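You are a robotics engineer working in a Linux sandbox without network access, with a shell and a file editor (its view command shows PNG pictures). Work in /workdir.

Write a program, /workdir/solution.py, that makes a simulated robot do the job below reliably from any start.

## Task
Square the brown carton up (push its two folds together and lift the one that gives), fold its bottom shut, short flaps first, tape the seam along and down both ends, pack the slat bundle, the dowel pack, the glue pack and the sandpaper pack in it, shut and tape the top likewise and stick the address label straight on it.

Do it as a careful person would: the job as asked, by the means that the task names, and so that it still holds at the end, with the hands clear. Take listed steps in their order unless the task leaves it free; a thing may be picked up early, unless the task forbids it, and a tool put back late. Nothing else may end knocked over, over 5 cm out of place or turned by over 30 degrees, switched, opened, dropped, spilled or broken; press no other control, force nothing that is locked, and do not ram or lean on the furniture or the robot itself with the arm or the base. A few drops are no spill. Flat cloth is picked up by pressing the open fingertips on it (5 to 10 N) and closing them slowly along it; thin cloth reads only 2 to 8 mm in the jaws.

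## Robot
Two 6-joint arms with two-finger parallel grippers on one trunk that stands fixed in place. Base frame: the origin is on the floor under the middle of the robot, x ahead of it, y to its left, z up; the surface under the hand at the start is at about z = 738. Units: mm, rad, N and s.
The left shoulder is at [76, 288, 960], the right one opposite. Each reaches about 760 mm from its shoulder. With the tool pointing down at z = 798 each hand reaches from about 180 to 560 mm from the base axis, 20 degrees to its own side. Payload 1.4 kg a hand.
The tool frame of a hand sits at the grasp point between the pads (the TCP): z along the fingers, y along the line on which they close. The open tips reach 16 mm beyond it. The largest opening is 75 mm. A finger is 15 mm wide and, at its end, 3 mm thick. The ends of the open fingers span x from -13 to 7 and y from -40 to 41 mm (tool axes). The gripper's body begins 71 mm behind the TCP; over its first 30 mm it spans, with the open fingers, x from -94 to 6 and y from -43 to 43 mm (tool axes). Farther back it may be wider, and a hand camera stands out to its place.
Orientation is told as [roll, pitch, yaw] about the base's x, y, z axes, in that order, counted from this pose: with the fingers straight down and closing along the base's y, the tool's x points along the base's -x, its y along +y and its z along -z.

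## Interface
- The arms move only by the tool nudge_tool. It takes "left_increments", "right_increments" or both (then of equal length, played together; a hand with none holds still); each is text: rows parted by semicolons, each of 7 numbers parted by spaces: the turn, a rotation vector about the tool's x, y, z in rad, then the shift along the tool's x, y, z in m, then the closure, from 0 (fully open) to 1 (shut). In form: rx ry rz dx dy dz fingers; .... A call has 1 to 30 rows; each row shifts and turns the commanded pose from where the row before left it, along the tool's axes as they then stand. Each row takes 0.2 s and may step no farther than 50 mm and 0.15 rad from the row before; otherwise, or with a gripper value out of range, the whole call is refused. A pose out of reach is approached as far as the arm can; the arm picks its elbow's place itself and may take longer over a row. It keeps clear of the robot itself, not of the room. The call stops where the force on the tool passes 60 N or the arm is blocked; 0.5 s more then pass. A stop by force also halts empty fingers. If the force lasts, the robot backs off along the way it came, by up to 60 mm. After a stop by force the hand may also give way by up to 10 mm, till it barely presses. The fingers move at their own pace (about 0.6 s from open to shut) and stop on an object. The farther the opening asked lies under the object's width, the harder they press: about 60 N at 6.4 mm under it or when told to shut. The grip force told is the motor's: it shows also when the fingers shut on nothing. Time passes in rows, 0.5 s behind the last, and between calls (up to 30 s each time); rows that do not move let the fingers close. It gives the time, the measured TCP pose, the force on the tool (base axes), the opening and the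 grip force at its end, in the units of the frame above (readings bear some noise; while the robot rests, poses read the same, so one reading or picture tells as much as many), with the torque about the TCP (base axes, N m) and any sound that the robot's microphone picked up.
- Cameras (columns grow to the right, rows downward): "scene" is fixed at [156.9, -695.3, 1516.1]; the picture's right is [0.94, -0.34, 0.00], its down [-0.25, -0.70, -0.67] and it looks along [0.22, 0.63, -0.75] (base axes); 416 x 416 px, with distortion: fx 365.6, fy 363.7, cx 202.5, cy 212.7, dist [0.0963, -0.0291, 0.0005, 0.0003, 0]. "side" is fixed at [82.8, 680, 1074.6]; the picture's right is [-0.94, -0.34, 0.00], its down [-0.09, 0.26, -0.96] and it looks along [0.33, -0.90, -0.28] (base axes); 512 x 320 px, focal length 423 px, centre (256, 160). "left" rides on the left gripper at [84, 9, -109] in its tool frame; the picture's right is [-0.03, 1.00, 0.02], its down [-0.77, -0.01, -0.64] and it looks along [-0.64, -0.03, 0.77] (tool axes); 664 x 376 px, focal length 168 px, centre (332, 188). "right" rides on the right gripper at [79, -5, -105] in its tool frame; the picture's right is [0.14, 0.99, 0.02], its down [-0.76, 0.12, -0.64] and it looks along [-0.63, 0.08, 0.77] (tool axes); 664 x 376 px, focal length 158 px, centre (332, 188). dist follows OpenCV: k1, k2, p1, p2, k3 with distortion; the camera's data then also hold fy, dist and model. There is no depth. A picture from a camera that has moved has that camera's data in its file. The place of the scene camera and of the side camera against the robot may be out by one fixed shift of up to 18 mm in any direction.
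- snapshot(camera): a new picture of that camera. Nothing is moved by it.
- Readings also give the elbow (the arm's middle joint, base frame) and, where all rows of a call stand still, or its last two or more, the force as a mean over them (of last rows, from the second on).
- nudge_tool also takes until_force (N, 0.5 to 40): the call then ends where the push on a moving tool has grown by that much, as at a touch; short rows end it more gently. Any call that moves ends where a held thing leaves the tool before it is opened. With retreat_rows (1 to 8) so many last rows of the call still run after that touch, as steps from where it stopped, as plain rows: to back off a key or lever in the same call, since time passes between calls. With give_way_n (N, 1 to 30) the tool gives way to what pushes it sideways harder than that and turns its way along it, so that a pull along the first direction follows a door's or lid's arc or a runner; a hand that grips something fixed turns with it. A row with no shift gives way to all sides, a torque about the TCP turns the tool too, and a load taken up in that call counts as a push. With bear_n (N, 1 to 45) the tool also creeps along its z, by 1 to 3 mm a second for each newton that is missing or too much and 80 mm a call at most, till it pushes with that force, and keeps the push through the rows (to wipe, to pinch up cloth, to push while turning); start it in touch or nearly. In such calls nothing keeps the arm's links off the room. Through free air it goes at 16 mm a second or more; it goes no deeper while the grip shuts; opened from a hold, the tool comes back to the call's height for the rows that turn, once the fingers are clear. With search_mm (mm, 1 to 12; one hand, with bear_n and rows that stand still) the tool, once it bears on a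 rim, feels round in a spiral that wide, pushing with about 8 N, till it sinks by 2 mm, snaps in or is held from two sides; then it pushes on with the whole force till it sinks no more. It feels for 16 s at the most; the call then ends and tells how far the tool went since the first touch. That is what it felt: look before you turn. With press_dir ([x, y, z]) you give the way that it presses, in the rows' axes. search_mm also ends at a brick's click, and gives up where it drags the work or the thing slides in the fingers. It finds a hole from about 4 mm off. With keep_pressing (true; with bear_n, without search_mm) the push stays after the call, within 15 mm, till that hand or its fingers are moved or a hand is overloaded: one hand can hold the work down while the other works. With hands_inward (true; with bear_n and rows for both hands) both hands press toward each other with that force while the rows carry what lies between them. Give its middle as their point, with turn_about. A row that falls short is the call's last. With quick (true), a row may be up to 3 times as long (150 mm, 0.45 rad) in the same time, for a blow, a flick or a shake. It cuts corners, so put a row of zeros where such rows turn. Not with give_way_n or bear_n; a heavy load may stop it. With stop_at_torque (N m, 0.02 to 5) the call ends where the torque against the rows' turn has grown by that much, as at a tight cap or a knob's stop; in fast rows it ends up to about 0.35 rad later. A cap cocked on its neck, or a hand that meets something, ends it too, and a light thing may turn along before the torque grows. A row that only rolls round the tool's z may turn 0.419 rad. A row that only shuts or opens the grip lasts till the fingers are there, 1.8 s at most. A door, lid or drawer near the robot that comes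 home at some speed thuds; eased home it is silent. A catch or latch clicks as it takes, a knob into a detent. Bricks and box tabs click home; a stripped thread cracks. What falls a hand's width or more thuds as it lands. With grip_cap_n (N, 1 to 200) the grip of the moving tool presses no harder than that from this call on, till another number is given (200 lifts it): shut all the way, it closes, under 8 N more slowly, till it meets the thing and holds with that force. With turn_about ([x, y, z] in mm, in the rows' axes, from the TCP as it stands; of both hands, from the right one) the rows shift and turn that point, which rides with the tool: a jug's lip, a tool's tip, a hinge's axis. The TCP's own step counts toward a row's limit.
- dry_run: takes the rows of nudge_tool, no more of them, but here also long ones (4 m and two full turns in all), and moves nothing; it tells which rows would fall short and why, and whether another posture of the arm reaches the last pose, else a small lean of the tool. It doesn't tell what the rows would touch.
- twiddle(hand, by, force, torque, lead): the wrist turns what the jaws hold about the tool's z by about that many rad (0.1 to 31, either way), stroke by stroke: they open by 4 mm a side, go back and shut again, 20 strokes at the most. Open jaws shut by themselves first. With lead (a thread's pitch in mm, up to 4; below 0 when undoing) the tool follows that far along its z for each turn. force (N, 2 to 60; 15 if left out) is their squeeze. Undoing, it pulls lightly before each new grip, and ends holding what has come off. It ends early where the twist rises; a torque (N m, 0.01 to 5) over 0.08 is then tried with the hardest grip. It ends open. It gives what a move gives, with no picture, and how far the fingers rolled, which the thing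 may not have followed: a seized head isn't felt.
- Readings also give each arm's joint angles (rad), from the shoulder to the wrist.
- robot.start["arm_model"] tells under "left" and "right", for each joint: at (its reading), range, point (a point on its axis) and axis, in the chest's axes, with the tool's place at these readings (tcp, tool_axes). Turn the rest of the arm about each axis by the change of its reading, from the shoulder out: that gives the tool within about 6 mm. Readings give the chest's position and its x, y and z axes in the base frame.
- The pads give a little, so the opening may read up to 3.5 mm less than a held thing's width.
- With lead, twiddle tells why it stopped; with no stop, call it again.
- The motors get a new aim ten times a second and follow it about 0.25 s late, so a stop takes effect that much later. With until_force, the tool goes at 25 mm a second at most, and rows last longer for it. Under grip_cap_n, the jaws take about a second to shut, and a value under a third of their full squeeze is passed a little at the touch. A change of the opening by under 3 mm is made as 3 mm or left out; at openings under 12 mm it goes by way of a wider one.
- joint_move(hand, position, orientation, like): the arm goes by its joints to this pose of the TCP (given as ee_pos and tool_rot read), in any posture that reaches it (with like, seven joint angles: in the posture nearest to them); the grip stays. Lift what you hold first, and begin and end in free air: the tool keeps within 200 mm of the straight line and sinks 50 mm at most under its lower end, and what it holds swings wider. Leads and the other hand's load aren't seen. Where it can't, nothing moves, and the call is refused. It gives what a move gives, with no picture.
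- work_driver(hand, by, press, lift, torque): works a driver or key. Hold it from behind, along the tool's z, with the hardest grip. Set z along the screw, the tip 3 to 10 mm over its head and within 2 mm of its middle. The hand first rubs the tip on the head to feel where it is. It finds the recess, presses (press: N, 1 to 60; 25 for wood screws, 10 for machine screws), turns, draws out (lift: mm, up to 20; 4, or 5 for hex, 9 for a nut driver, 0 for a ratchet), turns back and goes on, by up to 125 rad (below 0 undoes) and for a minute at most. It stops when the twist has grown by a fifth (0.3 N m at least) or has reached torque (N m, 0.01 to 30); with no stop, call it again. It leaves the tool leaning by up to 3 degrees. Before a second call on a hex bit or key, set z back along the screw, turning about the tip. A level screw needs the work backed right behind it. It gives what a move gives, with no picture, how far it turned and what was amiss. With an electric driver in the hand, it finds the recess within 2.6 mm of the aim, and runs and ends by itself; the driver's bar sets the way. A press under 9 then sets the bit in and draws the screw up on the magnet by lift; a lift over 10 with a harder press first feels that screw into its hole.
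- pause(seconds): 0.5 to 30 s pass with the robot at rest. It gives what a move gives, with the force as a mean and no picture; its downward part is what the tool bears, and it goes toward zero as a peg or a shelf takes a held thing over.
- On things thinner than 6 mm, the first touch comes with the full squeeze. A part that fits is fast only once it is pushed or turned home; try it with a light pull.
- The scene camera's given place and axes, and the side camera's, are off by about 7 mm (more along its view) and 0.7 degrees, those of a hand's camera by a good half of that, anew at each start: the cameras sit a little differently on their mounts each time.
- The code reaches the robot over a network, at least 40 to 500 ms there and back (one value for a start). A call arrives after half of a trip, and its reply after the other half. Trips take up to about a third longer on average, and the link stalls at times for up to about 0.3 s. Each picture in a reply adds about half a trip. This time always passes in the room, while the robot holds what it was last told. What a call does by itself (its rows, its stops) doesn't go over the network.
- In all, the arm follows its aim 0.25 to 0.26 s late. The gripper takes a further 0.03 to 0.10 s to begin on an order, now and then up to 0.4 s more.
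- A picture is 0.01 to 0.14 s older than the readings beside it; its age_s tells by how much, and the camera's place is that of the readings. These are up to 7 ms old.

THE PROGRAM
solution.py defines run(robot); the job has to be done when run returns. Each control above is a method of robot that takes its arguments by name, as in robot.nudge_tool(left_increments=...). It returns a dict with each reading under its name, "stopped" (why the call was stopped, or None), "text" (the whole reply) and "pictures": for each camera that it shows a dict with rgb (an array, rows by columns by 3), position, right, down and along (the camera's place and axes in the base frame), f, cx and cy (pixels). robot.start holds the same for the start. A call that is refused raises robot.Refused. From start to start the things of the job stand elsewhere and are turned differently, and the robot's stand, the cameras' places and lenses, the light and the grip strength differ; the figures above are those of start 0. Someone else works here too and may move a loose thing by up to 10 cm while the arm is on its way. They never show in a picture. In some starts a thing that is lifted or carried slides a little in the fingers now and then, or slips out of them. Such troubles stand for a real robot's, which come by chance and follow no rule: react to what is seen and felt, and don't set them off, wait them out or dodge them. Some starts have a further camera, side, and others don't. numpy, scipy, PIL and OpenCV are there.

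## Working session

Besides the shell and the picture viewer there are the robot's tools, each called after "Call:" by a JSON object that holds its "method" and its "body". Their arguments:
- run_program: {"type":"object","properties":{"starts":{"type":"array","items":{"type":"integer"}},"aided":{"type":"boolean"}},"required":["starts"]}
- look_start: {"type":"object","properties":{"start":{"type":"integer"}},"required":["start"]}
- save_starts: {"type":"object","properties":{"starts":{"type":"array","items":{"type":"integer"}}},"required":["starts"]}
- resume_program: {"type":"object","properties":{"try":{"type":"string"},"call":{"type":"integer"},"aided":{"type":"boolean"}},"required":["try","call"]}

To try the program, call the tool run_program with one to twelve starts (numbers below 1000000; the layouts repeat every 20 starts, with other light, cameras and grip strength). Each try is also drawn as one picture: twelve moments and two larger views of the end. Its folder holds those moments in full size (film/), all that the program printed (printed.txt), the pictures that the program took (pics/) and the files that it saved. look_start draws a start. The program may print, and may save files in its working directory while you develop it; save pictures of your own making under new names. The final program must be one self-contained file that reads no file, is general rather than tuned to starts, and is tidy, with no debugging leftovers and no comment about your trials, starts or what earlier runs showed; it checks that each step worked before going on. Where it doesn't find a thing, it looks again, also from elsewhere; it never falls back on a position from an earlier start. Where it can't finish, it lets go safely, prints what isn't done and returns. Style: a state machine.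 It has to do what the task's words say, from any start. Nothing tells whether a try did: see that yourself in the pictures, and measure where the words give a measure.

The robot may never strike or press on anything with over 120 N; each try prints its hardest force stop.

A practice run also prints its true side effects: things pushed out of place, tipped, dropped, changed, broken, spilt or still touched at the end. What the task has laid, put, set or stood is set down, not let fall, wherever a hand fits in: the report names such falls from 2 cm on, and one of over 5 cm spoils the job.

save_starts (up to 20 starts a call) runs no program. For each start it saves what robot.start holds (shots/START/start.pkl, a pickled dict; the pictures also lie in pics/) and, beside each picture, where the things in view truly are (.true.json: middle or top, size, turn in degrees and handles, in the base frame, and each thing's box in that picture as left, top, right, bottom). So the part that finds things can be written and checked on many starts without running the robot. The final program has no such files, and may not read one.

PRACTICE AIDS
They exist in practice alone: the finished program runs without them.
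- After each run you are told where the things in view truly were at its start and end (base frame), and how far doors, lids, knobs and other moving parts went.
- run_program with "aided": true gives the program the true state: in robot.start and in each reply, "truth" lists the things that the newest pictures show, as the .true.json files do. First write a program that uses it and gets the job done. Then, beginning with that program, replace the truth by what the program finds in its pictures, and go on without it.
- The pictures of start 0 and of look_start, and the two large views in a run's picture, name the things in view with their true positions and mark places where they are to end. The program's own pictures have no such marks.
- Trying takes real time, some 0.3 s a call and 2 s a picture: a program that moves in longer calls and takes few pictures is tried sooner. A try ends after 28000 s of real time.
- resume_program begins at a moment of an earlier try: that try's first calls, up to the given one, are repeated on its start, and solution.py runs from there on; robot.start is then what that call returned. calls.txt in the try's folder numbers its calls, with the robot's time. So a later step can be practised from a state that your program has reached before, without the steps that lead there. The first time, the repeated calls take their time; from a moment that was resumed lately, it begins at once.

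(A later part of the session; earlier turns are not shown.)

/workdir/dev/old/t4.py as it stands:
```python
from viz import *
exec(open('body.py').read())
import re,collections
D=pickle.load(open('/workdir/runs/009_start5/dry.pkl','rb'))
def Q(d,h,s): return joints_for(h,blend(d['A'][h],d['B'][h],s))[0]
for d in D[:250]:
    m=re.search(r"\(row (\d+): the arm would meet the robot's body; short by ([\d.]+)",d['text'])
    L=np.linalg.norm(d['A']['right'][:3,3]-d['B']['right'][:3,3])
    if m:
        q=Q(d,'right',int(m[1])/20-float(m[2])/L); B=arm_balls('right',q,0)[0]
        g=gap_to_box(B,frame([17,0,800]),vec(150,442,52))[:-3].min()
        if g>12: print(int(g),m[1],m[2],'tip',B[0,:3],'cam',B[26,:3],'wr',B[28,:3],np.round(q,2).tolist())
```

```bash
cd /workdir/dev; cat sight.py carton.py
```

```text
# ---------------------------------------------------------------- the arms' and cameras' errors
JOINT_FLEX = np.radians([0, 0.05, 0.04, 0.4, 0.95, 0.7])      # per N m of the arm's own weight
ERROR_SPREAD = np.r_[np.radians([0.5, 0.6, 0.5, 2.5, 2, 2.5]), [3] * 3, [0.005] * 3, [1.5] * 3]
WRIST_PLAY = rad(0.3)                   # by which each single view may be turned besides
MIDDLE_POSTURE = vec(0, 0.42, 2.0, 0.72, 1.57, 0)


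def error_modes(hand):
    """Errors of the joints, of the camera's place and turn, and of the arm's foot. They cancel at the tool in mid reach."""
    modes = np.diag(ERROR_SPREAD)
    modes[12:, :6] = -1000 * jacobian(hand, MIDDLE_POSTURE, (0, 0, 0))[:3] * ERROR_SPREAD[:6]
    return modes


def weight_torques(q):
    def energy(q):
        heights = np.r_[arm_points("right", q)[:, 2], apply(tool_pose("right", q), (-35, 0, -110))[2]]
        return 9.81e-3 * heights @ (0.6, 1.05, 0.675, 0.585, 0.75)
    return (energy(q) - np.array([energy(q + 1e-4 * e) for e in np.eye(6)])) / 1e-4


def sag(q, allowed_for=weight_torques(MIDDLE_POSTURE)):
    """How far the links bend under their weight, unseen by the motors."""
    return JOINT_FLEX * (weight_torques(q) - allowed_for)


class View:
    """A picture from a hand's camera. Its colours are logarithms, so that shade leaves their differences alone."""

    def __init__(self, hand, picture, tool, joints, openings):
        self.hand, self.image, self.f = hand, np.log(np.float32(picture["rgb"]) + 8), picture["f"]
        self.centre = vec(picture["cx"], picture["cy"]) - 0.5
        axes = Rotation.from_matrix(np.column_stack([picture[k] for k in ("right", "down", "along")])).as_matrix()
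        self.mount = inverse(tool) @ frame(picture["position"], axes)
        self.joints, self.openings = joints, openings

    def pose_with(self, errors):
        e = errors[self.hand]
        return frame(e[12:]) @ tool_pose(self.hand, self.joints[self.hand] + e[:6]) @ self.mount @ frame(e[6:9], from_rotvec(e[9:12]))

    def place(self, errors, carried={}):
        """Sets the camera's true pose and marks the pixels that the robot doesn't hide."""
        self.pose = self.pose_with(errors)
        balls = np.vstack([arm_balls(h, self.joints[h] + errors[h][:6], self.openings[h] + 16, carried.get(h, NO_BALLS))[0]
                           + (*errors[h][12:], 0) for h in HANDS])
        rows, columns = self.image.shape[:2]
        rays = self.rays(np.stack(np.meshgrid(np.arange(1.5, columns, 4), np.arange(1.5, rows, 4)), -1))
        rays /= np.linalg.norm(rays, axis=-1, keepdims=True)
        toward = apply(inverse(self.pose), balls[:, :3])
        distance = np.linalg.norm(toward, axis=1)
        radius = balls[:, 3] + 3 + 0.03 * distance
        clear = distance > radius + 25
        hidden = (rays @ toward[clear].T > np.sqrt(distance[clear] ** 2 - radius[clear] ** 2)).any(-1)
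        if self.pose[2, 3] > 900 or self.pose[0, 3] > 170:
            plate = first_hit(self.pose[:3, 3], rays.reshape(-1, 3) @ self.pose[:3, :3].T, frame([(0, 0, 825)]), vec((170, 445, 65)))
            hidden |= np.isfinite(plate).reshape(hidden.shape)
        self.free = cv2.resize(np.uint8(~hidden), (columns, rows), interpolation=cv2.INTER_NEAREST)
        return self

    def rays(self, pixels):
        return np.concatenate([(pixels - self.centre) / self.f, np.ones(pixels.shape[:-1] + (1,))], -1)

    def project(self, points):
        p = (points - self.pose[:3, 3]) @ self.pose[:3, :3]
        return np.float32(p[..., :2] / np.maximum(p[..., 2:], 1.0) * self.f + self.centre)

    def colours(self, pixels):
        return cv2.remap(self.image, pixels, None, cv2.INTER_LINEAR, borderMode=cv2.BORDER_REPLICATE)

    def shows(self, pixels):
        return cv2.remap(self.free, pixels.reshape(-1, *pixels.shape[-2:]), None, cv2.INTER_NEAREST).reshape(pixels.shape[:-1]) > 0


PLAN_STEP, PLAN_CORNER = 1.5, vec(100, -700)


def plan_points(pixels, height):
    """Places of pixels (column, row) of the plan, the table as seen from above."""
    xy = PLAN_CORNER + PLAN_STEP * pixels[..., ::-1]
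    return np.concatenate([xy, np.full(xy.shape[:-1] + (1,), float(height))], -1)


def plan_of(view, height):
    """The view's brightness laid out on a level plane, and where that is sharp enough."""
    points = plan_points(np.stack(np.meshgrid(np.arange(934), np.arange(534)), -1), height)
    pixels = view.project(points)
    sharp = np.linalg.norm(points - view.pose[:3, 3], axis=-1) < 2.6 * (view.pose[2, 3] - height)
    return view.colours(pixels).mean(-1), view.shows(pixels) & sharp


def match_marks(views, height, skip=()):
    """Pairs of plan pixels that show the same mark. It may stand above the plane, so its parallax isn't counted."""
    sift, found = cv2.SIFT_create(900, contrastThreshold=0.008, edgeThreshold=15), {}
    for i, view in enumerate(views):
        grey, seen = plan_of(view, height)
        image = np.uint8(np.clip(128 + 110 * (grey - cv2.blur(grey, (61, 61))), 0, 255))
        marks = sift.detect(image, cv2.erode(np.uint8(seen), np.ones((9, 9))))
        marks, looks = sift.compute(image, [cv2.KeyPoint(*p, size, 0, 0, octave) for p, size, octave in
                                            sorted({(k.pt, k.size, k.octave) for k in marks})])
        if len(marks) > 20:
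            found[i] = np.float32([k.pt for k in marks]), np.sqrt(looks / (looks.sum(1, keepdims=True) + 1))
    for i, j in itertools.combinations(found, 2):
        unlike = np.sqrt(np.maximum(2 - 2 * found[i][1] @ found[j][1].T, 0)) + (cdist(found[i][0], found[j][0]) > 80)
        best, (first, second) = unlike.argmin(1), np.partition(unlike, 1, axis=1)[:, :2].T
        sure = (first < 0.78 * second) & (first < 0.5) & (unlike.argmin(0)[best] == np.arange(len(best)))
        a, b = found[i][0][sure], found[j][0][best[sure]]
        warp, fits = cv2.findHomography(a, b, cv2.RANSAC, 4.0) if len(a) >= 15 else (None, None)
        if warp is not None and fits.sum() >= 12:
            near = np.linalg.norm(cv2.perspectiveTransform(a[None], warp)[0] - b, axis=1) < 16
            yield i, j, a[near], b[near], np.zeros((near.sum(), 2, 2))


def match_grain(views, height, skip=()):
    """Pairs of plan pixels that show the same patch of the table's grain, weighted by how well it fixes each way."""
    plans, bare = [], ~covered(plan_points(np.stack(np.meshgrid(np.arange(934), np.arange(534)), -1), height), skip, 15)
    for view in views:
        grey, seen = plan_of(view, height)
        grain = cv2.GaussianBlur(grey, (0, 0), 1.0) - cv2.GaussianBlur(grey, (0, 0), 4.0)
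        plain = cv2.erode(np.uint8(seen & bare & (np.abs(grain) < 0.075)), np.ones((33, 33)))
        plans.append((np.uint8(np.clip(128 + 1500 * grain, 0, 255)), plain[::22, ::22] > 0))
    for i, j in itertools.combinations(range(len(views)), 2):
        a = np.float32(22 * np.argwhere(plans[i][1] & plans[j][1])[:, ::-1]).copy()
        if len(a) < 5:
            continue
        b = cv2.calcOpticalFlowPyrLK(plans[i][0], plans[j][0], a, None, winSize=(29, 29), maxLevel=1)[0]
        A, B = (np.float32([cv2.getRectSubPix(plans[k][0], (29, 29), p.tolist()) for p in points]) - 128
                for k, points in ((i, a), (j, np.clip(b, 0, (933, 533)))))
        alike = (A * B).sum((1, 2)) / np.sqrt((A * A).sum((1, 2)) * (B * B).sum((1, 2)) + 1)
        sure = (alike > 0.7) & (np.linalg.norm(b - a, axis=1) < 10)
        slopes = [np.stack(np.gradient(P[sure], axis=(1, 2)), -1) for P in (A, B)]
        shared = np.einsum("nrca,nrcb->nab", *slopes)
        strength, ways = np.linalg.eigh(shared + shared.transpose(0, 2, 1))
        weight = np.sqrt(np.clip(strength / (np.abs(strength[:, 1:]) + 1), 0, 1))
        yield i, j, a[sure], b[sure], weight[:, :, None] * ways.transpose(0, 2, 1)


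def fit_errors(views, matches, errors, height, tolerances):
    """The errors and the table's height under which matched pixels meet; also the share of them that do."""
    pairs = np.array([(i, j) for i, j, a, _, _ in matches for _ in a])
    rays = [np.vstack([views[m[k]].rays(views[m[k]].project(plan_points(m[2 + k], height))) for m in matches]) for k in (0, 1)]
    weights = np.vstack([m[4] for m in matches])
    raised, modes = ~weights.any((1, 2)), {h: error_modes(h) for h in HANDS}
    unpack = lambda x: {h: modes[h] @ part for h, part in zip(HANDS, np.split(x[:2 * len(ERROR_SPREAD)], 2))}

    def misses(x):
        play = Rotation.from_rotvec(WRIST_PLAY * x[2 * len(ERROR_SPREAD):-1].reshape(-1, 3)).as_matrix()
        poses = (np.array([view.pose_with(unpack(x)) for view in views]) @ frame((0, 0, 0), play))[pairs.T]
        ways = np.einsum("knab,knb->kna", poses[..., :3, :3], rays)
        slants, drops = ways[..., :2] / ways[..., 2:], height + 10 * x[-1] - poses[..., 2, 3:]
        hits = poses[..., :2, 3] + drops * slants
        miss, parallax = hits[0] - hits[1], (slants[1] - slants[0])[raised]
        weights[raised, 1] = parallax[:, ::-1] * (1, -1) / (np.linalg.norm(parallax, axis=1, keepdims=True) + 1e-6)
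        blur = np.sqrt((drops[..., 0] ** 2 * (1 + (slants ** 2).sum(-1)) ** 1.5).mean(0)) / 300
        return (np.einsum("nab,nb->na", weights, miss) / blur[:, None]).ravel()

    x = np.r_[np.ravel([np.linalg.solve(modes[h], errors[h]) for h in HANDS]), np.zeros(3 * len(views) + 1)]
    for tolerance in tolerances:
        miss = misses(x)
        trust = 1 / (1 + (miss / tolerance) ** 2) / (1.5 * tolerance)
        J = np.column_stack([(misses(x + 1e-3 * e) - miss) * trust / 1e-3 for e in np.eye(len(x))])
        J[:, -1] *= not raised.all()
        x -= np.linalg.solve(J.T @ J + np.eye(len(x)), J.T @ (miss * trust) + x)
    return unpack(x), height + 10 * x[-1], np.mean(np.abs(misses(x)[1::2]) < 1.0)


def calibrate(views, errors, height, matchers, tolerances, skip=()):
    """Improves the joints' and cameras' errors and the table's height from overlapping views of the table."""
    views, share = [view.place(errors) for view in views], 0.0
    matches = [m for match in matchers for m in match(views, height, skip) if len(m[2])]
    if matches:
        errors, height, share = fit_errors(views, matches, errors, height, tolerances)
    for view in views:
        view.place(errors)
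    return errors, height, share


# ---------------------------------------------------------------- the carton
SQUARE = math.pi / 2
REACH_OF_WALL, HINGE_HEIGHT, FLAP, TOP = (122.0, 87.0), (46.5, 50.5), 86.0, 52.5


class Carton(NamedTuple):
    """Its x runs along the seam and its z toward the end in work. That end points up, or sideways at a square pitch.

    The sides are numbered round z from +x, so 0 and 2 bear the short flaps. A flap's angle grows as it is folded in."""
    x: float
    y: float
    floor: float
    yaw: float
    pitch: float = 0.0
    shear: float = 0.0
    flap0: float = 0.0
    flap1: float = 0.0
    flap2: float = 0.0
    flap3: float = 0.0
    other_flaps: float = 0.0

    def angle(self, side):
        return self[6 + side]

    def folded(self, sides, angle):
        return self._replace(**{f"flap{side}": angle for side in sides})

    def moved(self, place):
        return self._replace(x=place[..., 0, 3], y=place[..., 1, 3], yaw=yaw_of(place))

    def place(self):
        return placed(self.x, self.y, self.floor, self.yaw)

    def pose(self):
        height = ((REACH_OF_WALL[1] * np.cos(self.shear) + 2) * np.abs(np.sin(self.pitch))
                  + (TOP + (FLAP - 2) * np.cos(self.other_flaps)) * np.cos(self.pitch))
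        return placed(self.x, self.y, self.floor + height, self.yaw) @ about(0, self.pitch)

    def hinge(self, side, angle=0.0):
        """The pose of a flap at this angle: x out of its outer face, z from the middle of the hinge to its edge."""
        reach, height = REACH_OF_WALL[side % 2], HINGE_HEIGHT[side % 2]
        wall = (placed(reach * np.sin(self.shear), reach * np.cos(self.shear), height, SQUARE) if side % 2
                else placed(reach, 0, height, -self.shear))
        return self.pose() @ about(2, math.pi * (side // 2)) @ wall @ about(1, -angle)

    def boxes(self, without=()):
        boxes = []
        for side in range(4):
            hinge, width, height = self.hinge(side), REACH_OF_WALL[1 - side % 2], HINGE_HEIGHT[side % 2]
            flap = vec(2, width - 4, FLAP / 2)
            boxes += [(hinge @ placed(0, 0, -height), vec(2, width, height)),
                      (hinge @ placed(0, 0, -2 * height) @ about(1, self.other_flaps) @ placed(0, 0, -FLAP / 2), flap)]
            if side not in without:
                boxes.append((hinge @ about(1, -self.angle(side)) @ placed(0, 0, FLAP / 2), flap))
        return boxes

    def leeway(self, reach):
        """How far each of its values may be off, if its place may be off by reach mm."""
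        shear = 0.02 if self.other_flaps else min(reach / 90, 0.4) if self.pitch else 0.06
        return vec(reach, reach, 1.5, reach / 200, 0, shear, *[0.03 if self.pitch else 0.14] * 4, 0)

    def fit(self, views, reach, tries):
        """The carton near this one that fits the views best, and how well. With tries, its place and flaps are searched for."""
        rng, shape = np.random.default_rng(0), CARTON_SHAPE
        best = lambda rows: Carton(*rows[np.argmax(shape.evidence(rows, views, 3.0)[0] + 2 * np.eye(len(rows))[0])])._replace(floor=self.floor)
        starts = self + self.leeway(reach) * rng.normal(size=(tries, len(self))) * (np.arange(len(self)) < 6)
        if self.pitch and not self.other_flaps:
            starts[::2, 5] = np.radians(rng.uniform(0, 88, len(starts[::2])))
        carton = best([shape.settle(self, self.leeway(10), views)] + [shape.settle(start, self.leeway(40), views, (9, 6, 3.5, 2)) for start in starts])
        for side in (1, 3, 0, 2) if tries and not self.pitch else ():
            if side % 2 or max(carton.flap1, carton.flap3) < rad(15):
                carton = best([carton] + [carton.folded([side], rad(angle)) for angle in range(-12, 95 if side % 2 else 115, 6)])
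        carton = Carton(*shape.settle(carton, self.leeway(10), views, (1.7, 1)))
        own = [shape.evidence([shape.settle(carton, 4.0 * (np.arange(len(self)) < 3), [view], (2, 1))], [view]) for view in views]
        total, seen = np.sum(own, 0)[:, 0]
        return carton._replace(floor=self.floor), total / (seen + 8)


def carton_panels(rows):
    poses, halves = zip(*Carton(*rows.T).boxes())
    return np.stack(poses, 1), np.tile(halves, (len(rows), 1, 1))


CARTON_SHAPE = Shape(carton_panels, Carton(0, 0, 0, 0), tint(5.7, 3.5), 16, True)
```

```bash
cd /workdir/dev; cat find.py things.py
```

```text
# ---------------------------------------------------------------- fitting shapes made of boxes to pictures
def first_hit(eye, rays, poses, halves):
    """How many of its own lengths each ray goes before it meets a box."""
    start = np.einsum("ba,bac->bc", eye - poses[:, :3, 3], poses[:, :3, :3])[:, None]
    slowness = 1 / (rays @ poses[:, :3, :3] + 1e-9)
    middle, span = -start * slowness, halves[:, None] * np.abs(slowness)
    near, far = (middle - span).max(-1), (middle + span).min(-1)
    return np.where((near < far) & (far > 0), near, np.inf).min(0)


def edge_points(halves, spacing):
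    """Points along the edges of boxes: the box, the edge's axis and the place in half sizes."""
    rows = np.array([(box, axis, *np.roll(((2 * k + 1) / n - 1, u, v), axis))
                     for (box, axis), n in np.ndenumerate(np.int32(2 * halves / spacing + 0.5))
                     for k in range(n) for u in (-1, 1) for v in (-1, 1)])
    return rows[:, 0].astype(int), rows[:, 1].astype(int), rows[:, 2:]


def tint(red, yellow, light=0.0):
    """Weights for the logarithms of red, green and blue that tell how much redder, yellower and lighter a colour is."""
    return vec(red, yellow - red, -yellow) + light / 3


OFFSETS = np.arange(-16, 17)
VIEW_PLAY = 2.0                         # mm by which a view may be out of place


def bell(shifts, width):
    return np.exp(-0.5 * ((OFFSETS - np.reshape(shifts, (-1, 1))) / width) ** 2) / (math.sqrt(2 * math.pi) * width)


class Trace(NamedTuple):
    """The pieces of a shape's edges that a view shows, and the odds that each lies so many paces across its way."""
    pieces: np.ndarray
    across: np.ndarray = np.zeros((0, 3))
    weight: np.ndarray = np.zeros(0)
    odds: np.ndarray = np.zeros((0, len(OFFSETS)))


class Shape:
    """Boxes whose poses and half sizes follow from rows of values. Its tint sets it off from what lies behind it."""

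    def __init__(self, boxes, example, tint, spacing, inner_edges):
        self.boxes, self.tint, self.spacing, self.inner_edges = boxes, np.float32(tint), spacing, inner_edges
        self.box, self.axis, self.place = edge_points(boxes(np.array([example]))[1][0], spacing)

    def build(self, rows):
        """For each row, the boxes' poses and half sizes and the middles of the pieces of their edges."""
        poses, halves = self.boxes(np.array(rows))
        own = poses[:, self.box]
        return poses, halves, np.einsum("npab,npb->npa", own[..., :3, :3], self.place * halves[:, self.box]) + own[..., :3, 3]

    def trace(self, view, poses, halves, points, pace):
        eye = view.pose[:3, 3]
        hit = lambda places: first_hit(eye, places - eye, poses, halves)
        ways = poses[self.box, :3, self.axis]
        distance = np.linalg.norm(points - eye, axis=1, keepdims=True)
        across = np.cross((points - eye) / distance, ways)
        weight = np.linalg.norm(across, axis=1, keepdims=True)
        across /= weight
        pieces = np.flatnonzero(view.shows(view.project(points)))
        pieces = pieces[hit(points[pieces]) > 0.998]
        rim = sum(s * np.isfinite(hit(points[pieces] + 4 * s * across[pieces])) for s in (1, -1))
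        if not self.inner_edges:
            outer = (rim != 0) & np.isinf(hit(points[pieces] - rim[:, None] * across[pieces]))
            pieces, rim = pieces[outer], rim[outer]
        if not len(pieces):
            return Trace(pieces)
        points, ways, distance, across, weight = (a[pieces] for a in (points, ways, distance, across, weight))
        middle, sights, rim = view.project(points)[:, None], (points - eye) / distance, rim[:, None]
        along, aside = (view.project(points + way)[:, None] - middle for way in (ways, across))
        pixels = middle + np.float32(pace * np.arange(-18, 19))[:, None] * aside
        colours = sum(view.colours(pixels + k * self.spacing / 4.6 * along) for k in range(-2, 3)) / 5
        grey, tint = colours.mean(-1), colours @ self.tint
        edge = (np.tanh(4 * np.abs(grey[:, 3:-1] - grey[:, 1:-3]))
                + np.tanh(rim * (tint[:, 4:] + tint[:, 3:-1] - tint[:, 1:-3] - tint[:, :-4]))).clip(0) ** 2
        missing = np.where(rim, 0.2, 0.6)
        # Pieces that lie over one another in the picture share their weight.
        overlap = ((1 - np.abs(across @ sights.T) * distance / 9).clip(0) * (across @ across.T) ** 8
                   * (1 - cdist(sights, sights) * distance / (self.spacing * weight + 1)).clip(0))
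        return Trace(pieces, across, weight[:, 0] / overlap.sum(1), missing + (1 - missing) * edge / (edge.mean(1, keepdims=True) + 0.01))

    def evidence(self, rows, views, slack=2.5):
        """How strongly the views speak for each row, with edges that may be off by slack mm, and how many pieces they show."""
        pace, totals = slack / 2, []
        for parts in zip(*self.build(rows)):
            traces = [self.trace(view, *parts, pace) for view in views]
            totals.append(np.sum([(t.weight @ np.log(t.odds @ bell(0, 2)[0]), t.weight.sum()) for t in traces], 0))
        return np.transpose(totals)

    def settle(self, values, spread, views, paces=(3, 1.7, 1)):
        """Draws the edges onto those in the views, and gives the values that do so."""
        count = len(values)
        values, spread, x = np.array(values), np.array(spread), np.zeros(count + 3 * len(views))
        for pace in paces:
            poses, halves, points = self.build(values + spread * (x[:count] + 0.01 * np.eye(count + 1, count, -1)))
            traces = [self.trace(view, poses[0], halves[0], points[0], pace) for view in views]
            slopes = np.vstack([np.c_[np.einsum("kpa,pa->pk", points[1:, t.pieces] - points[0, t.pieces], t.across) / 0.01,
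                                      np.kron(own, VIEW_PLAY * t.across)] for t, own in zip(traces, np.eye(len(views)))]) / pace
            odds, weight, first = np.vstack([t.odds for t in traces]), 0.4 * np.hstack([t.weight for t in traces]), x.copy()
            for width in np.geomspace(3.5, 1.6, 10):
                shifts = slopes @ (x - first)
                shares, misses = (odds - 0.1) * bell(shifts, width), (OFFSETS - shifts[:, None]) / width
                total = shares.sum(1) + 0.1
                pull = (shares * misses).sum(1) / total
                firmness = np.clip(1 + pull ** 2 - ((shares * misses ** 2).sum(1) + 0.1) / total, 0.25, 1)
                x += np.linalg.solve(slopes.T * (weight * firmness) @ slopes / width ** 2 + np.eye(len(x)), slopes.T @ (weight * pull) / width - x)
        return values + spread * x[:count]


MAP_STEP = 4.0
MAP = np.stack(np.meshgrid(np.arange(-160, 1040, MAP_STEP), np.arange(-880, 800, MAP_STEP), [0.0], indexing="ij"), -1)[:, :, 0]


def colour_map(views, height):
    """The colours on a level plane, mostly from the views that look down most steeply, and where any view sees it."""
    total, weights, points = 0.0, 0.0, MAP + (0, 0, height)
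    for view in views:
        pixels = view.project(points)
        weight = view.shows(pixels) * ((view.pose[2, 3] - height) ** 2 / ((points - view.pose[:3, 3]) ** 2).sum(-1)) ** 4
        total, weights = total + weight[..., None] * view.colours(pixels), weights + weight
    return np.float32(total / (weights[..., None] + 1e-12)), weights > 1e-5


def covered(points, boxes, margin=0.0):
    """Which points lie over or under one of these upright boxes."""
    inside = np.zeros(points.shape[:-1], bool)
    for pose, half in boxes:
        inside |= (np.abs((points - pose[:3, 3]) @ pose[:3, :2]) < half[:2] + margin).all(-1)
    return inside


def spots(boxes, image, valid, allowed, yaws):
    """Where (x, y, yaw) the plan of some boxes stands out from what lies round it, and by how much; the best first."""
    size = int(max(np.linalg.norm(np.abs(pose[:2, 3]) + half[:2]) for pose, half in boxes) / MAP_STEP) + 8
    patch = MAP[:2 * size + 1, :2 * size + 1] - MAP[size, size]
    layers, scores = np.float32(np.dstack([image * valid, image * image * valid, valid])), []
    for yaw in yaws:
        turned, parts = [(about(2, yaw) @ pose, half) for pose, half in boxes], []
        for kernel in (covered(patch, turned, -2), covered(patch, turned, 20) & ~covered(patch, turned, 4)):
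            first, second, share = cv2.split(cv2.filter2D(layers, -1, np.float32(kernel / kernel.sum()), borderType=cv2.BORDER_CONSTANT))
            share = np.maximum(share, 1e-3)
            parts.append((first / share, np.sqrt(np.abs(second / share - (first / share) ** 2)), share))
        (inside, uneven, inside_share), (ring, _, ring_share) = parts
        scores.append(np.where(allowed & (inside_share > 0.5) & (ring_share > 0.3), (inside - ring - 0.5 * uneven) * inside_share, -1))
    score, best = np.max(scores, 0), np.argmax(scores, 0)
    least = max(0.5 * score.max(), 0.03)
    while score.max() > least:
        at = np.unravel_index(score.argmax(), score.shape)
        yield (*MAP[at][:2], yaws[best[at]], score[at])
        score[np.linalg.norm(MAP - MAP[at], axis=-1) < 45] = -1


# ---------------------------------------------------------------- the table and the things on it
TABLE_HALF = vec(372, 675, 50)
PACKS = ("slat bundle", "sandpaper pack", "glue pack", "dowel pack")
KINDS = {  # half sizes, the share by which they vary, and pairs of tints that may set its top and its rim off from the table
    "tape gun": ((153, 62, 29), 0, [(tint(1, 0.2), tint(1.4, 2.2))]),
    "flat carton": ((205, 135.5, 5.5), 0, [(tint(*hue, 0.3), 4 * tint(*hue)) for hue in ((-0.2, 1), (0.6, 0.8), (1, 0), (0.6, -0.8))]),
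    "label": ((57, 38, 38), 0, [(tint(0, 0, 0.6), tint(0.2, 0.4, 1.2))]),
    "leaflet": ((30, 210, 1), 0, [(tint(-1, -1.4, 0.6), tint(-0.7, -0.3, 2))]),
    "dowel pack": ((42, 23.5, 16), 0.04, [(tint(-2, 0), tint(-5, 1))]),
    "sandpaper pack": ((49.5, 25.5, 12), 0.04, [(tint(1.2, 1, 0.2), tint(2, 2, 0.3))]),
    "slat bundle": ((100, 22.5, 11.5), 0.01, [(tint(-0.2, -0.2, 1), tint(0.4, 0))]),
    "glue pack": ((54.5, 20, 17), 0.04, [(tint(-1, -1.4, 0.6), tint(-4, -5))]),
}
GUN_HANDLE = (placed(-91, -17.5, 0), vec(60, 11, 15))
LEAFLET = (placed(65, 0, 131) @ about(1, rad(35.5)), vec(2, 210, 163))
LEAFLET_FOOT = (placed(-17, 0, 0), vec(14, 215, 1))
LABEL = (placed(0, 0, 38), vec(57, 38, 0.2))
FEEDER = (placed(27, 0, 0), vec(59, 60, 37))
LOOKS = {"tape gun": [GUN_HANDLE] + [(placed(35, 9, 0, rad(30 * k)), vec(52.5, 14.2, 24)) for k in range(6)],
         "leaflet": [LEAFLET], "label": [LABEL]}
BULK = {"tape gun": [GUN_HANDLE, (placed(35, 9, 0), vec(50, 50, 29)), (placed(112, -28, 0, rad(-30)), vec(48, 22, 29))],
        "leaflet": [(placed(90, 0, 0), vec(120, 235, 3)), LEAFLET], "label": [(placed(14, 0, 0), vec(74, 64, 41))]}


def find_table(views, height):
    """The table as a box. Its edges are lines at its height on which the views agree."""
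    slopes, count = 0.0, 1.0
    for view in views:
        pixels = view.project(MAP + (0, 0, height))
        seen = cv2.erode(np.uint8(view.shows(pixels)), np.ones((7, 7)))[..., None, None]
        slopes, count = slopes + seen * np.stack(np.gradient(cv2.GaussianBlur(view.colours(pixels), (0, 0), 1.5), axis=(0, 1)), -1), count + seen

    def best_place(yaw):
        axes = about(2, yaw)[:2, :2]
        steep = np.linalg.norm(slopes.reshape(-1, 3, 2) @ axes, axis=1)
        votes, places = np.maximum(steep - 2 * steep[:, ::-1], 0) / (steep.sum(1, keepdims=True) + 0.02), MAP[..., :2].reshape(-1, 2) @ axes
        score, middle = 0.0, []
        for axis, middles in enumerate((np.arange(380, 720, 4), np.arange(-300, 200, 4))):
            counts, bins = np.histogram(places[:, axis], 600, (-1200, 1200), weights=votes[:, axis])
            lines = np.convolve(counts, (-1, -1, -1, -1, 0, 1, 2, 2, 2, 1, 0, -1, -1, -1, -1), "same")
            both = sum(np.interp(middles + s * TABLE_HALF[axis], bins[1:] - 2, lines) for s in (1, -1))
            score, middle = score + both.max(), middle + [middles[both.argmax()]]
        return score, *(axes @ middle), height, yaw

    guesses = [place[1:] for place in sorted(map(best_place, np.radians(range(-45, 46))))[-12:]]
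    top = Shape(lambda rows: (placed(*rows.T)[:, None], np.tile(TABLE_HALF * (1, 1, 0.01), (len(rows), 1, 1))), guesses[0], (0, 0, 0), 40, False)
    rows = [top.settle(guess, (15, 15, 0, 0.02), views, (5, 2.5)) for guess in guesses]
    return placed(*rows[top.evidence(rows, views, 6.0)[0].argmax()]) @ placed(0, 0, -TABLE_HALF[2])


class Thing:
    """Something that stands on the table; its pose is that of its middle. The label's is half way up its feeder."""

    def __init__(self, name):
        self.name, self.half, self.tint = name, vec(*KINDS[name][0]), KINDS[name][2][0][1]
        self.pose, self.clarity = None, 0.0

    def boxes(self, pose=None):
        pose = self.pose if pose is None else pose
        return [Solid(pose @ part, half) for part, half in BULK.get(self.name, [(np.eye(4), self.half)])]

    def looks(self, rows):
        """Its boxes for rows of x, y, the table's height, yaw and scale."""
        poses = placed(rows[:, 0], rows[:, 1], rows[:, 2] + rows[:, 4] * self.half[2], rows[:, 3])[:, None]
        parts, halves = map(np.array, zip(*LOOKS.get(self.name, [(np.eye(4), self.half)])))
        return poses @ parts, rows[:, None, 4:] * halves

    def fit(self, views, height, x, y, yaw):
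        """Fits its shape near a place, and at first sight its size too; gives its pose, half sizes and how well it fits."""
        size, guess = self.half.max(), (x, y, height, yaw, 1)
        shape = Shape(self.looks, guess, self.tint, 10 if size < 200 else 16, self.name in PACKS)
        spread = 8 + size / 12, 8 + size / 12, 1.5, 0.03 + 10 / size, 0 if self.clarity else KINDS[self.name][1]
        values = shape.settle(guess, spread, views, (4.5, 3, 2, 1.4, 1))
        x, y, _, yaw, scale = values
        total, seen = shape.evidence([values], views, 3.0)[:, 0]
        return placed(x, y, height + scale * self.half[2], yaw), scale * self.half, total / (seen + 8)

    def search(self, views, table, others, allowed, yaws):
        """Looks for it on a map of the table and fits its shape where it may be."""
        height = table[2, 3] + TABLE_HALF[2]
        colours, seen = colour_map(views, height + self.half[2] * (2 if self.name == "label" else 1.3))
        valid = seen & covered(MAP, [(table, TABLE_HALF)], -4) & ~covered(MAP, others, 8)
        plan = {"tape gun": LOOKS["tape gun"], "leaflet": [LEAFLET_FOOT]}.get(self.name, [(np.eye(4), self.half)])
        found = []
        for top_tint, self.tint in KINDS[self.name][2]:
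            for *place, contrast in itertools.islice(spots(plan, colours @ top_tint, valid, allowed, yaws), 5):
                pose, _, fit = self.fit(views, height, *place)
                if not covered(pose[:3, 3], others):
                    found.append((fit * contrast, self.tint, pose))
        if not found:
            return None, self.half, 0.0
        NOTE.append(found)
        _, self.tint, pose = max(found, key=lambda f: f[0])
        return self.fit(views, height, *pose[:2, 3], yaw_of(pose))
```

```bash
cd /workdir/dev; cat hook.py cd.py t4.py lv.py
```

```text
# ================= development harness
import re, pickle, time, traceback, sys, os
np.set_printoptions(precision=0, suppress=True, linewidth=200, floatmode='fixed', formatter={'float':lambda v:'%.0f'%v})
_out=open('out.txt','w')
def LOG(*a): _out.write(' '.join(map(str,a))+'\n'); _out.flush()
def show(c): return 'C(%.0f %.0f y%.0f p%.0f s%.0f|%.0f %.0f %.0f %.0f)'%(c.x,c.y,*np.degrees(c[3:10]))
def xyy(T): return '(%.0f %.0f y%.0f)'%(T[0,3],T[1,3],np.degrees(yaw_of(T)))
def dsc(R): z=R[:3,2]; return 'az%.0f tilt%.0f cam%s'%(np.degrees(math.atan2(z[1],z[0])),np.degrees(math.acos(np.clip(-z[2],-1,1))),R[:3,0]*10)
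class Proxy:
    def __init__(s,r): s.r=r; s.n=0; s.start=r.start; s.Refused=r.Refused; s.truth={}; s.fresh={}; s.t=0
    def take(s,r):
        s.n+=1; s.t=r.get('time',s.t); return r
    def snapshot(s,**k):
        r=s.take(s.r.snapshot(**k)); t={t['name'].replace('brown carton ',''):t for t in r.get('truth') or []}; s.truth.update(t); s.fresh.update(t); return r
    def nudge_tool(s,**k):
        r=s.take(s.r.nudge_tool(**k)); s.fresh={}
        extra=[l for l in r['text'].split('\n') if l and not l.startswith(('stops so','time','left_','right_','chest')) and 'joints allow' not in l]
        if extra: LOG('   >>',s.n,*[e[:150] for e in extra])
        return r
    def pause(s,**k): s.fresh={}; return s.take(s.r.pause(**k))
def true_carton(t,prior,top):
    A=[];B=[]; a=[v for v in (t.get('left wall',{}).get('now'),t.get('right wall',{}).get('now'),180-t['back wall']['now'] if 'back wall' in t else None) if v is not None]
    if not a: return None
    s,c=math.sin(rad(a[0])),math.cos(rad(a[0])); W=dict(front=(87*s,87*c,50.5),back=(-87*s,-87*c,50.5),left=(0,122,46.5),right=(0,-122,46.5))
    for n,(px,py,h) in W.items():
        for e,sg in(('top',1),('bottom',-1)):
            k='%s %s flap'%(n,e)
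            if k in t: A.append([px,py,sg*h]); B.append(t[k]['pivot'])
        k=n+' wall' if n!='front' else 'brown carton'
        if k in t: A.append([px,py,0]); B.append(t[k]['centre'])
    A=np.array(A,float);B=np.array(B,float)
    if len(A)<3 or np.linalg.svd(A-A.mean(0))[1][1]<20: return None
    R=Rotation.align_vectors(B-B.mean(0),A-A.mean(0))[0].as_matrix(); p=B.mean(0)-R@A.mean(0)
    RP[0]=frame(p,R); top=top and R[2,2]>-.7; z=R[:,2]*(1 if top else -1); x=R[:,1]; lying=abs(z[2])<.7
    x=x*np.sign(np.cross(z,x)[2] if lying else x[:2]@(math.cos(prior.yaw),math.sin(prior.yaw))); M=np.column_stack([x,np.cross(z,x),z]).T@R
    b=M@(*W['back'][:2],0); fl=list(prior[6:10]); miss=[]
    for n,w in W.items():
        d=M@(*w[:2],0); side=(0 if d[0]>0 else 2) if n in('left','right') else (1 if d[1]>0 else 3); k='%s %s flap'%(n,'top' if top else 'bottom')
        if k in t: fl[side]=rad(t[k]['now'])
        else: miss.append(side)
    tilt=np.degrees(max(abs(x[2]),abs(z[2]) if lying else math.acos(min(z[2],1))))
    other=[round(v['now']) for k,v in t.items() if ('bottom' if top else 'top')+' flap' in k and abs(v['now']-90*top)>6]
    return Carton(p[0],p[1],prior.floor,math.atan2(x[1],x[0]),SQUARE*lying,math.atan(b[0]/b[1]),*fl,SQUARE*top),miss,('TILT %.0f '%tilt if tilt>4 else '')+('other %s'%other if other else '')
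class Dev(Job):
    looks=[]
    def truth(s):
        r=s.arms.robot; return true_carton(r.fresh,s.carton,bool(s.carton.other_flaps))
    def see_carton(s,views,*a,**k):
        r=s.arms.robot; who=sys._getframe(1).f_code.co_name; prior=s.carton
        if FAKE: return True
        t=s.truth()
        if t is None and r.truth: r.snapshot(camera='scene'); t=s.truth()
        if SAVE: Dev.looks.append(dict(call=r.n,who=who,state=s.state,prior=tuple(prior),truth=t and tuple(t[0]),miss=t and t[1],note=t and t[2],views=[dict(v.__dict__,image=cv2.imencode('.png',np.uint8(np.exp(v.image)-7.5))[1],free=np.packbits(v.free)) for v in views]))
        if TRUE_CARTON:
            ok=t is not None
            if ok: s.carton=t[0]
            LOG('  ',r.n,who,show(s.carton),*(t[1:] if ok else ['NONE']))
        else:
            ok=Job.see_carton(s,views,*a,**k); bad=False
            if t:
                d=np.array(s.carton)-t[0]; d[3]=wrap(d[3],math.pi); d[[6+i for i in t[1]]]=0
                if max(t[0].flap1,t[0].flap3)>.3: d[[6,8]]=0
                bad=np.hypot(*d[:2])>9 or np.abs(d[3:6]).max()>.07 or np.abs(d[6:10]).max()>.2 and s.state!='tape' or 'TILT' in t[2]
            LOG('  ',r.n,who,show(s.carton),NOTE.pop(),*([] if ok else ['!! FAILED']),*(['!! true',show(t[0]),t[2]] if bad else []))
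        return ok
    def see_thing(s,thing,views,reach):
        if FAKE: return True
        b=thing.pose; ok=Job.see_thing(s,thing,views,reach); t=s.arms.robot.fresh.get({'tape gun':'red tape gun','label':'address label'}.get(thing.name,thing.name))
        if SAVE: Dev.looks.append(dict(call=s.arms.robot.n,who='thing',name=thing.name,prior=b,half=thing.half,truth=t,views=[dict(v.__dict__,image=cv2.imencode('.png',np.uint8(np.exp(v.image)-7.5))[1],free=np.packbits(v.free)) for v in views]))
        LOG('  ',s.arms.robot.n,'see',thing.name[:5],len(views),ok,xyy(thing.pose),'d%.0f'%apart(b,thing.pose),*(['err',np.r_[thing.pose[:2,3]-t['centre'][:2],np.degrees(wrap(yaw_of(thing.pose)-rad(t['yaw']),SQUARE))]] if t else []),NOTE.pop()); NOTE.clear(); return ok
    def see_label(s,views,near): return near if FAKE else Job.see_label(s,views,near)
    def plan(s,options,scenes,purpose):
        t=time.process_time(); ways=Job.plan(s,options,scenes,purpose)
        LOG('  ',s.arms.robot.n,'plan',purpose,'%.0f'%LAST[0],*['%s %s'%(h[0],dsc(options[h].poses[w,1])) for h,w in ways.items()]); return ways
    def choose_places(s):
        f=FAKE and '/tmp/fake/%d/places.pkl'%s.arms.robot.r.layout
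        if f and os.path.exists(f): s.places=pickle.load(open(f,'rb')); return s.clear_space
        r=Job.choose_places(s)
        if f: pickle.dump(s.places,open(f,'wb'))
        return r
    def take_stock(s,views):
        if not FAKE:
            try: Job.take_stock(s,views)
            finally: Dev.looks.append(dict(call=s.arms.robot.n,who='survey',truth=dict(s.arms.robot.truth),floor=s.floor,table=s.table,views=[dict(v.__dict__,image=cv2.imencode('.png',np.uint8(np.exp(v.image)-7.5))[1],free=np.packbits(v.free)) for v in views]))
            T=s.arms.robot.truth; LOG('   found',*['%s %.0f/%.2f'%(n[:4],np.linalg.norm(t.pose[:2,3]-T[k]['centre'][:2]),t.clarity) for n,t in s.things.items() for k in [{'tape gun':'red tape gun','label':'address label'}.get(n,n)] if k in T],'floor err %.1f'%(s.floor+11.5-T['slat bundle']['centre'][2]) if T else ''); return
        s.table,th=pickle.load(open('/workdir/dev/found.pkl','rb'))[s.arms.robot.r.layout]; s.floor=s.table[2,3]+50
        for n,(p,h) in th.items(): k=s.things[n]=Thing(n); k.pose,k.half=p,h
        s.carton=s.last_seen=Carton(0,0,s.floor,0,SQUARE,rad(88)).moved(s.things.pop('flat carton').pose)
def why(hand,T,boxes,opening=0,carried=NO_BALLS,other=None):
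    q,m=joints_for(hand,T); b=arm_balls(hand,q,opening,carried); g=np.array([gap_to_box(b,*x)[0] for x in boxes]); i,j=np.unravel_index(g.argmin(),g.shape)
    LOG('     why',hand,T[:3,3],dsc(T),'q',np.round(q,2).tolist(),'m %.2f self %.0f box %d ball %d gap %.0f'%(m,gap_to_self(hand,b)[0],i,j-len(carried),g.min()),'' if other is None else 'other %.0f'%gap_between(b,other)[0])
_moves=open('moves.txt','w'); _play=Arms.play; FLOOR=[0]
def play(s,tracks,**k):
    try: _play(s,tracks,**k)
    finally: _moves.write('%d '%s.robot.n+' | '.join('%s %s e%s F%s w%.0f'%(h[0],s.tip(h)-FLOOR[0]*EZ,s.tip(h)-apply(s.aimed[h],TIP),vec(*s.reading[h+'_force']),s.width(h)) for h in HANDS if h in tracks or np.linalg.norm(s.reading[h+'_force'])>4)+'\n'); _moves.flush()
Arms.play=play
_route=Arms.route
def route(s,h,g,b,alone=False):
    p=_route(s,h,g,b,alone)
    if not p:
        for T in (s.aimed[h],g): why(h,T,b,s.width(h),s.carried[h],s.balls(OTHER[h]))
    return p
Arms.route=route
NOTE=[]; RP=[0]; LAST=[0]; _choose=choose
def choose(*a):
    r=_choose(*a); LAST[0]=r[0]; return r
def dump(job):
    d=dict(job.__dict__); d['arms']={k:v for k,v in job.arms.__dict__.items() if k not in('robot','look')}; d['things']={n:t.__dict__ for n,t in job.things.items()}; d['packed']=[t.name for t in job.packed]; d['carton']=job.carton and tuple(job.carton); d['held']={}; d['views']=[]; d['lost']=[]; d['last_seen']=d['interrupted']=None
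    return pickle.dumps(d)
def PEEK(job,*cams):
    if FAKE: return
    r=job.arms.robot
    for c in cams or ('scene',):
        try: r.snapshot(camera=c)
        except r.Refused: r.snapshot(camera='scene')
    t=job.truth(); LOG('     peek',r.n,*(['axis %.0f'%np.degrees(math.acos(-RP[0][2,2]))] if t else []),*([show(t[0]),t[2]] if t else []),*[job.arms.tip(h)-(0,0,job.floor) for h in HANDS],*([{k:v for k,v in r.fresh.get('address label',{}).items() if k not in('name','box','size')}] if 'label' in job.state else []))
def pack_views(views): return [dict(v.__dict__,image=cv2.imencode('.png',np.uint8(np.exp(v.image)-7.5))[1],free=np.packbits(v.free)) for v in views]
def TRUE_LABEL(job,near,views):
    r=job.arms.robot; t=r.fresh.get('address label'); Dev.looks.append(dict(call=r.n,who='label',near=near,truth=t,views=pack_views(views)))
    return t and 'true %s tilt %d'%(xyy(inverse(near)@placed(*t['centre'],yaw_of(near)+wrap(rad(t['yaw']+90)-yaw_of(near),math.pi))),t['tilt'])
def TROUBLE(job,n,e):
    LOG('TROUBLE',job.arms.robot.n,n,e,'%.0f'%LAST[0],'>'.join(f.name for f in traceback.extract_tb(e.__traceback__)[2:]))
    if job.carton and not isinstance(e,Moved): PEEK(job)
def run(robot):
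    global FAKE
    FAKE=type(robot).__name__=='Fake'; r=Proxy(robot); states={}; Dev.looks=[]
    if RESUME:
        d=pickle.loads(pickle.load(open(RESUME[0]+'/states.pkl','rb'))[RESUME[1]]); r.start=d['arms']['reading']; job=Dev(r); a=job.arms; a.__dict__.update(d.pop('arms')); job.__dict__.update(d); r.n=RESUME[1]
        job.things={n:Thing(n) for n in d['things']}
        for n,t in job.things.items(): t.__dict__.update(d['things'][n])
        job.packed=[job.things[n] for n in d['packed']]; job.carton=job.last_seen=Carton(*d['carton']); job.setbacks.clear(); job.visits.clear(); state=getattr(job,RESUME[2] or job.state)
        if FAKE: robot.T=dict(a.command); robot.start.update(a.reading)
    else: job=Dev(r); state=job.survey
    if FAKE: robot.job=job; job.arms.look=lambda h:type('V',(),dict(pose=job.arms.pose(h)@CAMERA,hand=h,project=lambda p:p,colours=lambda p:p,shows=lambda p:p[...,0]<0))
    try:
        while state:
            FLOOR[0]=job.floor; n=job.state=state.__name__
            if n!='recover': states.setdefault(r.n,dump(job))
            LOG('==',n,'call',r.n,'t %.0f cpu %.0f'%(r.t,time.process_time()))
            if n==STOP[0] and job.strips>=STOP[1] or max(job.setbacks.values(),default=0)>=TROUBLES or job.visits[n]>(30 if n in("stand_up","recover") else 15): LOG('STOP',n); break
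            state=job.advance(state)
            if n=='choose_places': LOG('   floor %.1f'%job.floor,show(job.carton),*[k+xyy(T) for k,T in job.places.items()])
        else: LOG('DONE')
    except Exception: LOG('CRASH',traceback.format_exc()[-900:])
    pickle.dump(states,open('states.pkl','wb'))
    if SAVE and not FAKE: pickle.dump(Dev.looks,open('looks.pkl','wb'))
RESUME=None; STOP=('',0); TROUBLES=3; TRUE_CARTON=False; SAVE=True
"""carton data: ALL = list of (run, look)"""
from lk import *
RUNS=[os.path.basename(os.path.dirname(f)) for f in sorted(glob.glob('/workdir/runs/*/looks.pkl'))]
def carton_looks(run): return [l for l in looks(run) if l['who'] in('inspect','glance') and l.get('truth')]
if __name__=='__main__':
    print([(r,len(carton_looks(r)),sum(l['who']=='survey' for l in looks(r))) for r in RUNS])
    rng=np.random.default_rng(1); ims=[]
    for r in ('057_start21','057_start22','057_start4','059_start28','059_start31','059_start26'):
        L=carton_looks(r)
        for k,i in enumerate(rng.choice(len(L),2,replace=False)):
            l=L[i]; c=Carton(*l['truth'])
            for v in views(l)[:2]: ims.append(crop(v,c.pose()[:3,3],260,[],n=220,text=r[9:]+' '+l['who'][:2]+' '+l['state'][:9]))
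    sheet(ims,6)
"""carton fits from real priors with other tints"""
from cd import *
from multiprocessing import Pool
def one(a):
    r,ang=a; cv2.setNumThreads(1); out=[]; S.CARTON_SHAPE.tint=np.float32(tint(6.7*math.cos(rad(ang)),6.7*math.sin(rad(ang))))
    for i,l in enumerate(carton_looks(r)[::2]):
        if 'TILT' in l['note']: continue
        t=Carton(*l['truth']); g=Carton(*l['prior']); vs=views(l)
        if apart(g.place(),t.place())>25: g=t
        c,q=g.fit(vs,10,0); d=np.array(c)-t; d[3]=wrap(d[3],math.pi); d[[6+k for k in l['miss']]]=0
        if max(t.flap1,t.flap3)>.3: d[[6,8]]=0
        out.append((np.hypot(*d[:2]),abs(np.degrees(d[3])),abs(np.degrees(d[5])),np.abs(np.degrees(d[6:10])).max(),q))
    A=np.array(out); return '%s %d n%d '%(r,ang,len(A))+' '.join('%s %.1f/%.1f'%(n,*np.percentile(A[:,k],(50,90))) for k,n in enumerate(('xy','yaw','sh','fl')))+' q %.2f/%.2f'%tuple(np.percentile(A[:,4],(5,50)))
if __name__=='__main__':
    print(*Pool(2).map(one,[(r,a) for r in('064_start42','064_start56','064_start43') for a in (51,20,-10,90)],1),sep='\n')
"""lv.py RUN:CALL ...  crops of the looks at these calls"""
from lk import *
ims=[]; L={}
for a in sys.argv[1:]:
    r,c=a.split(':'); L.setdefault(r,looks(r)); l=[l for l in L[r] if l['call']==int(c)][0]; t=Carton(*(l['truth'] or l['prior']))
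    for v in views(l)[-2:]: im=raw(v,400); cv2.putText(im,a[9:]+v.hand[0],(3,14),0,.45,(255,255,0),1); ims.append(im)
sheet(ims,3 if len(ims)%3==0 else 2)
```

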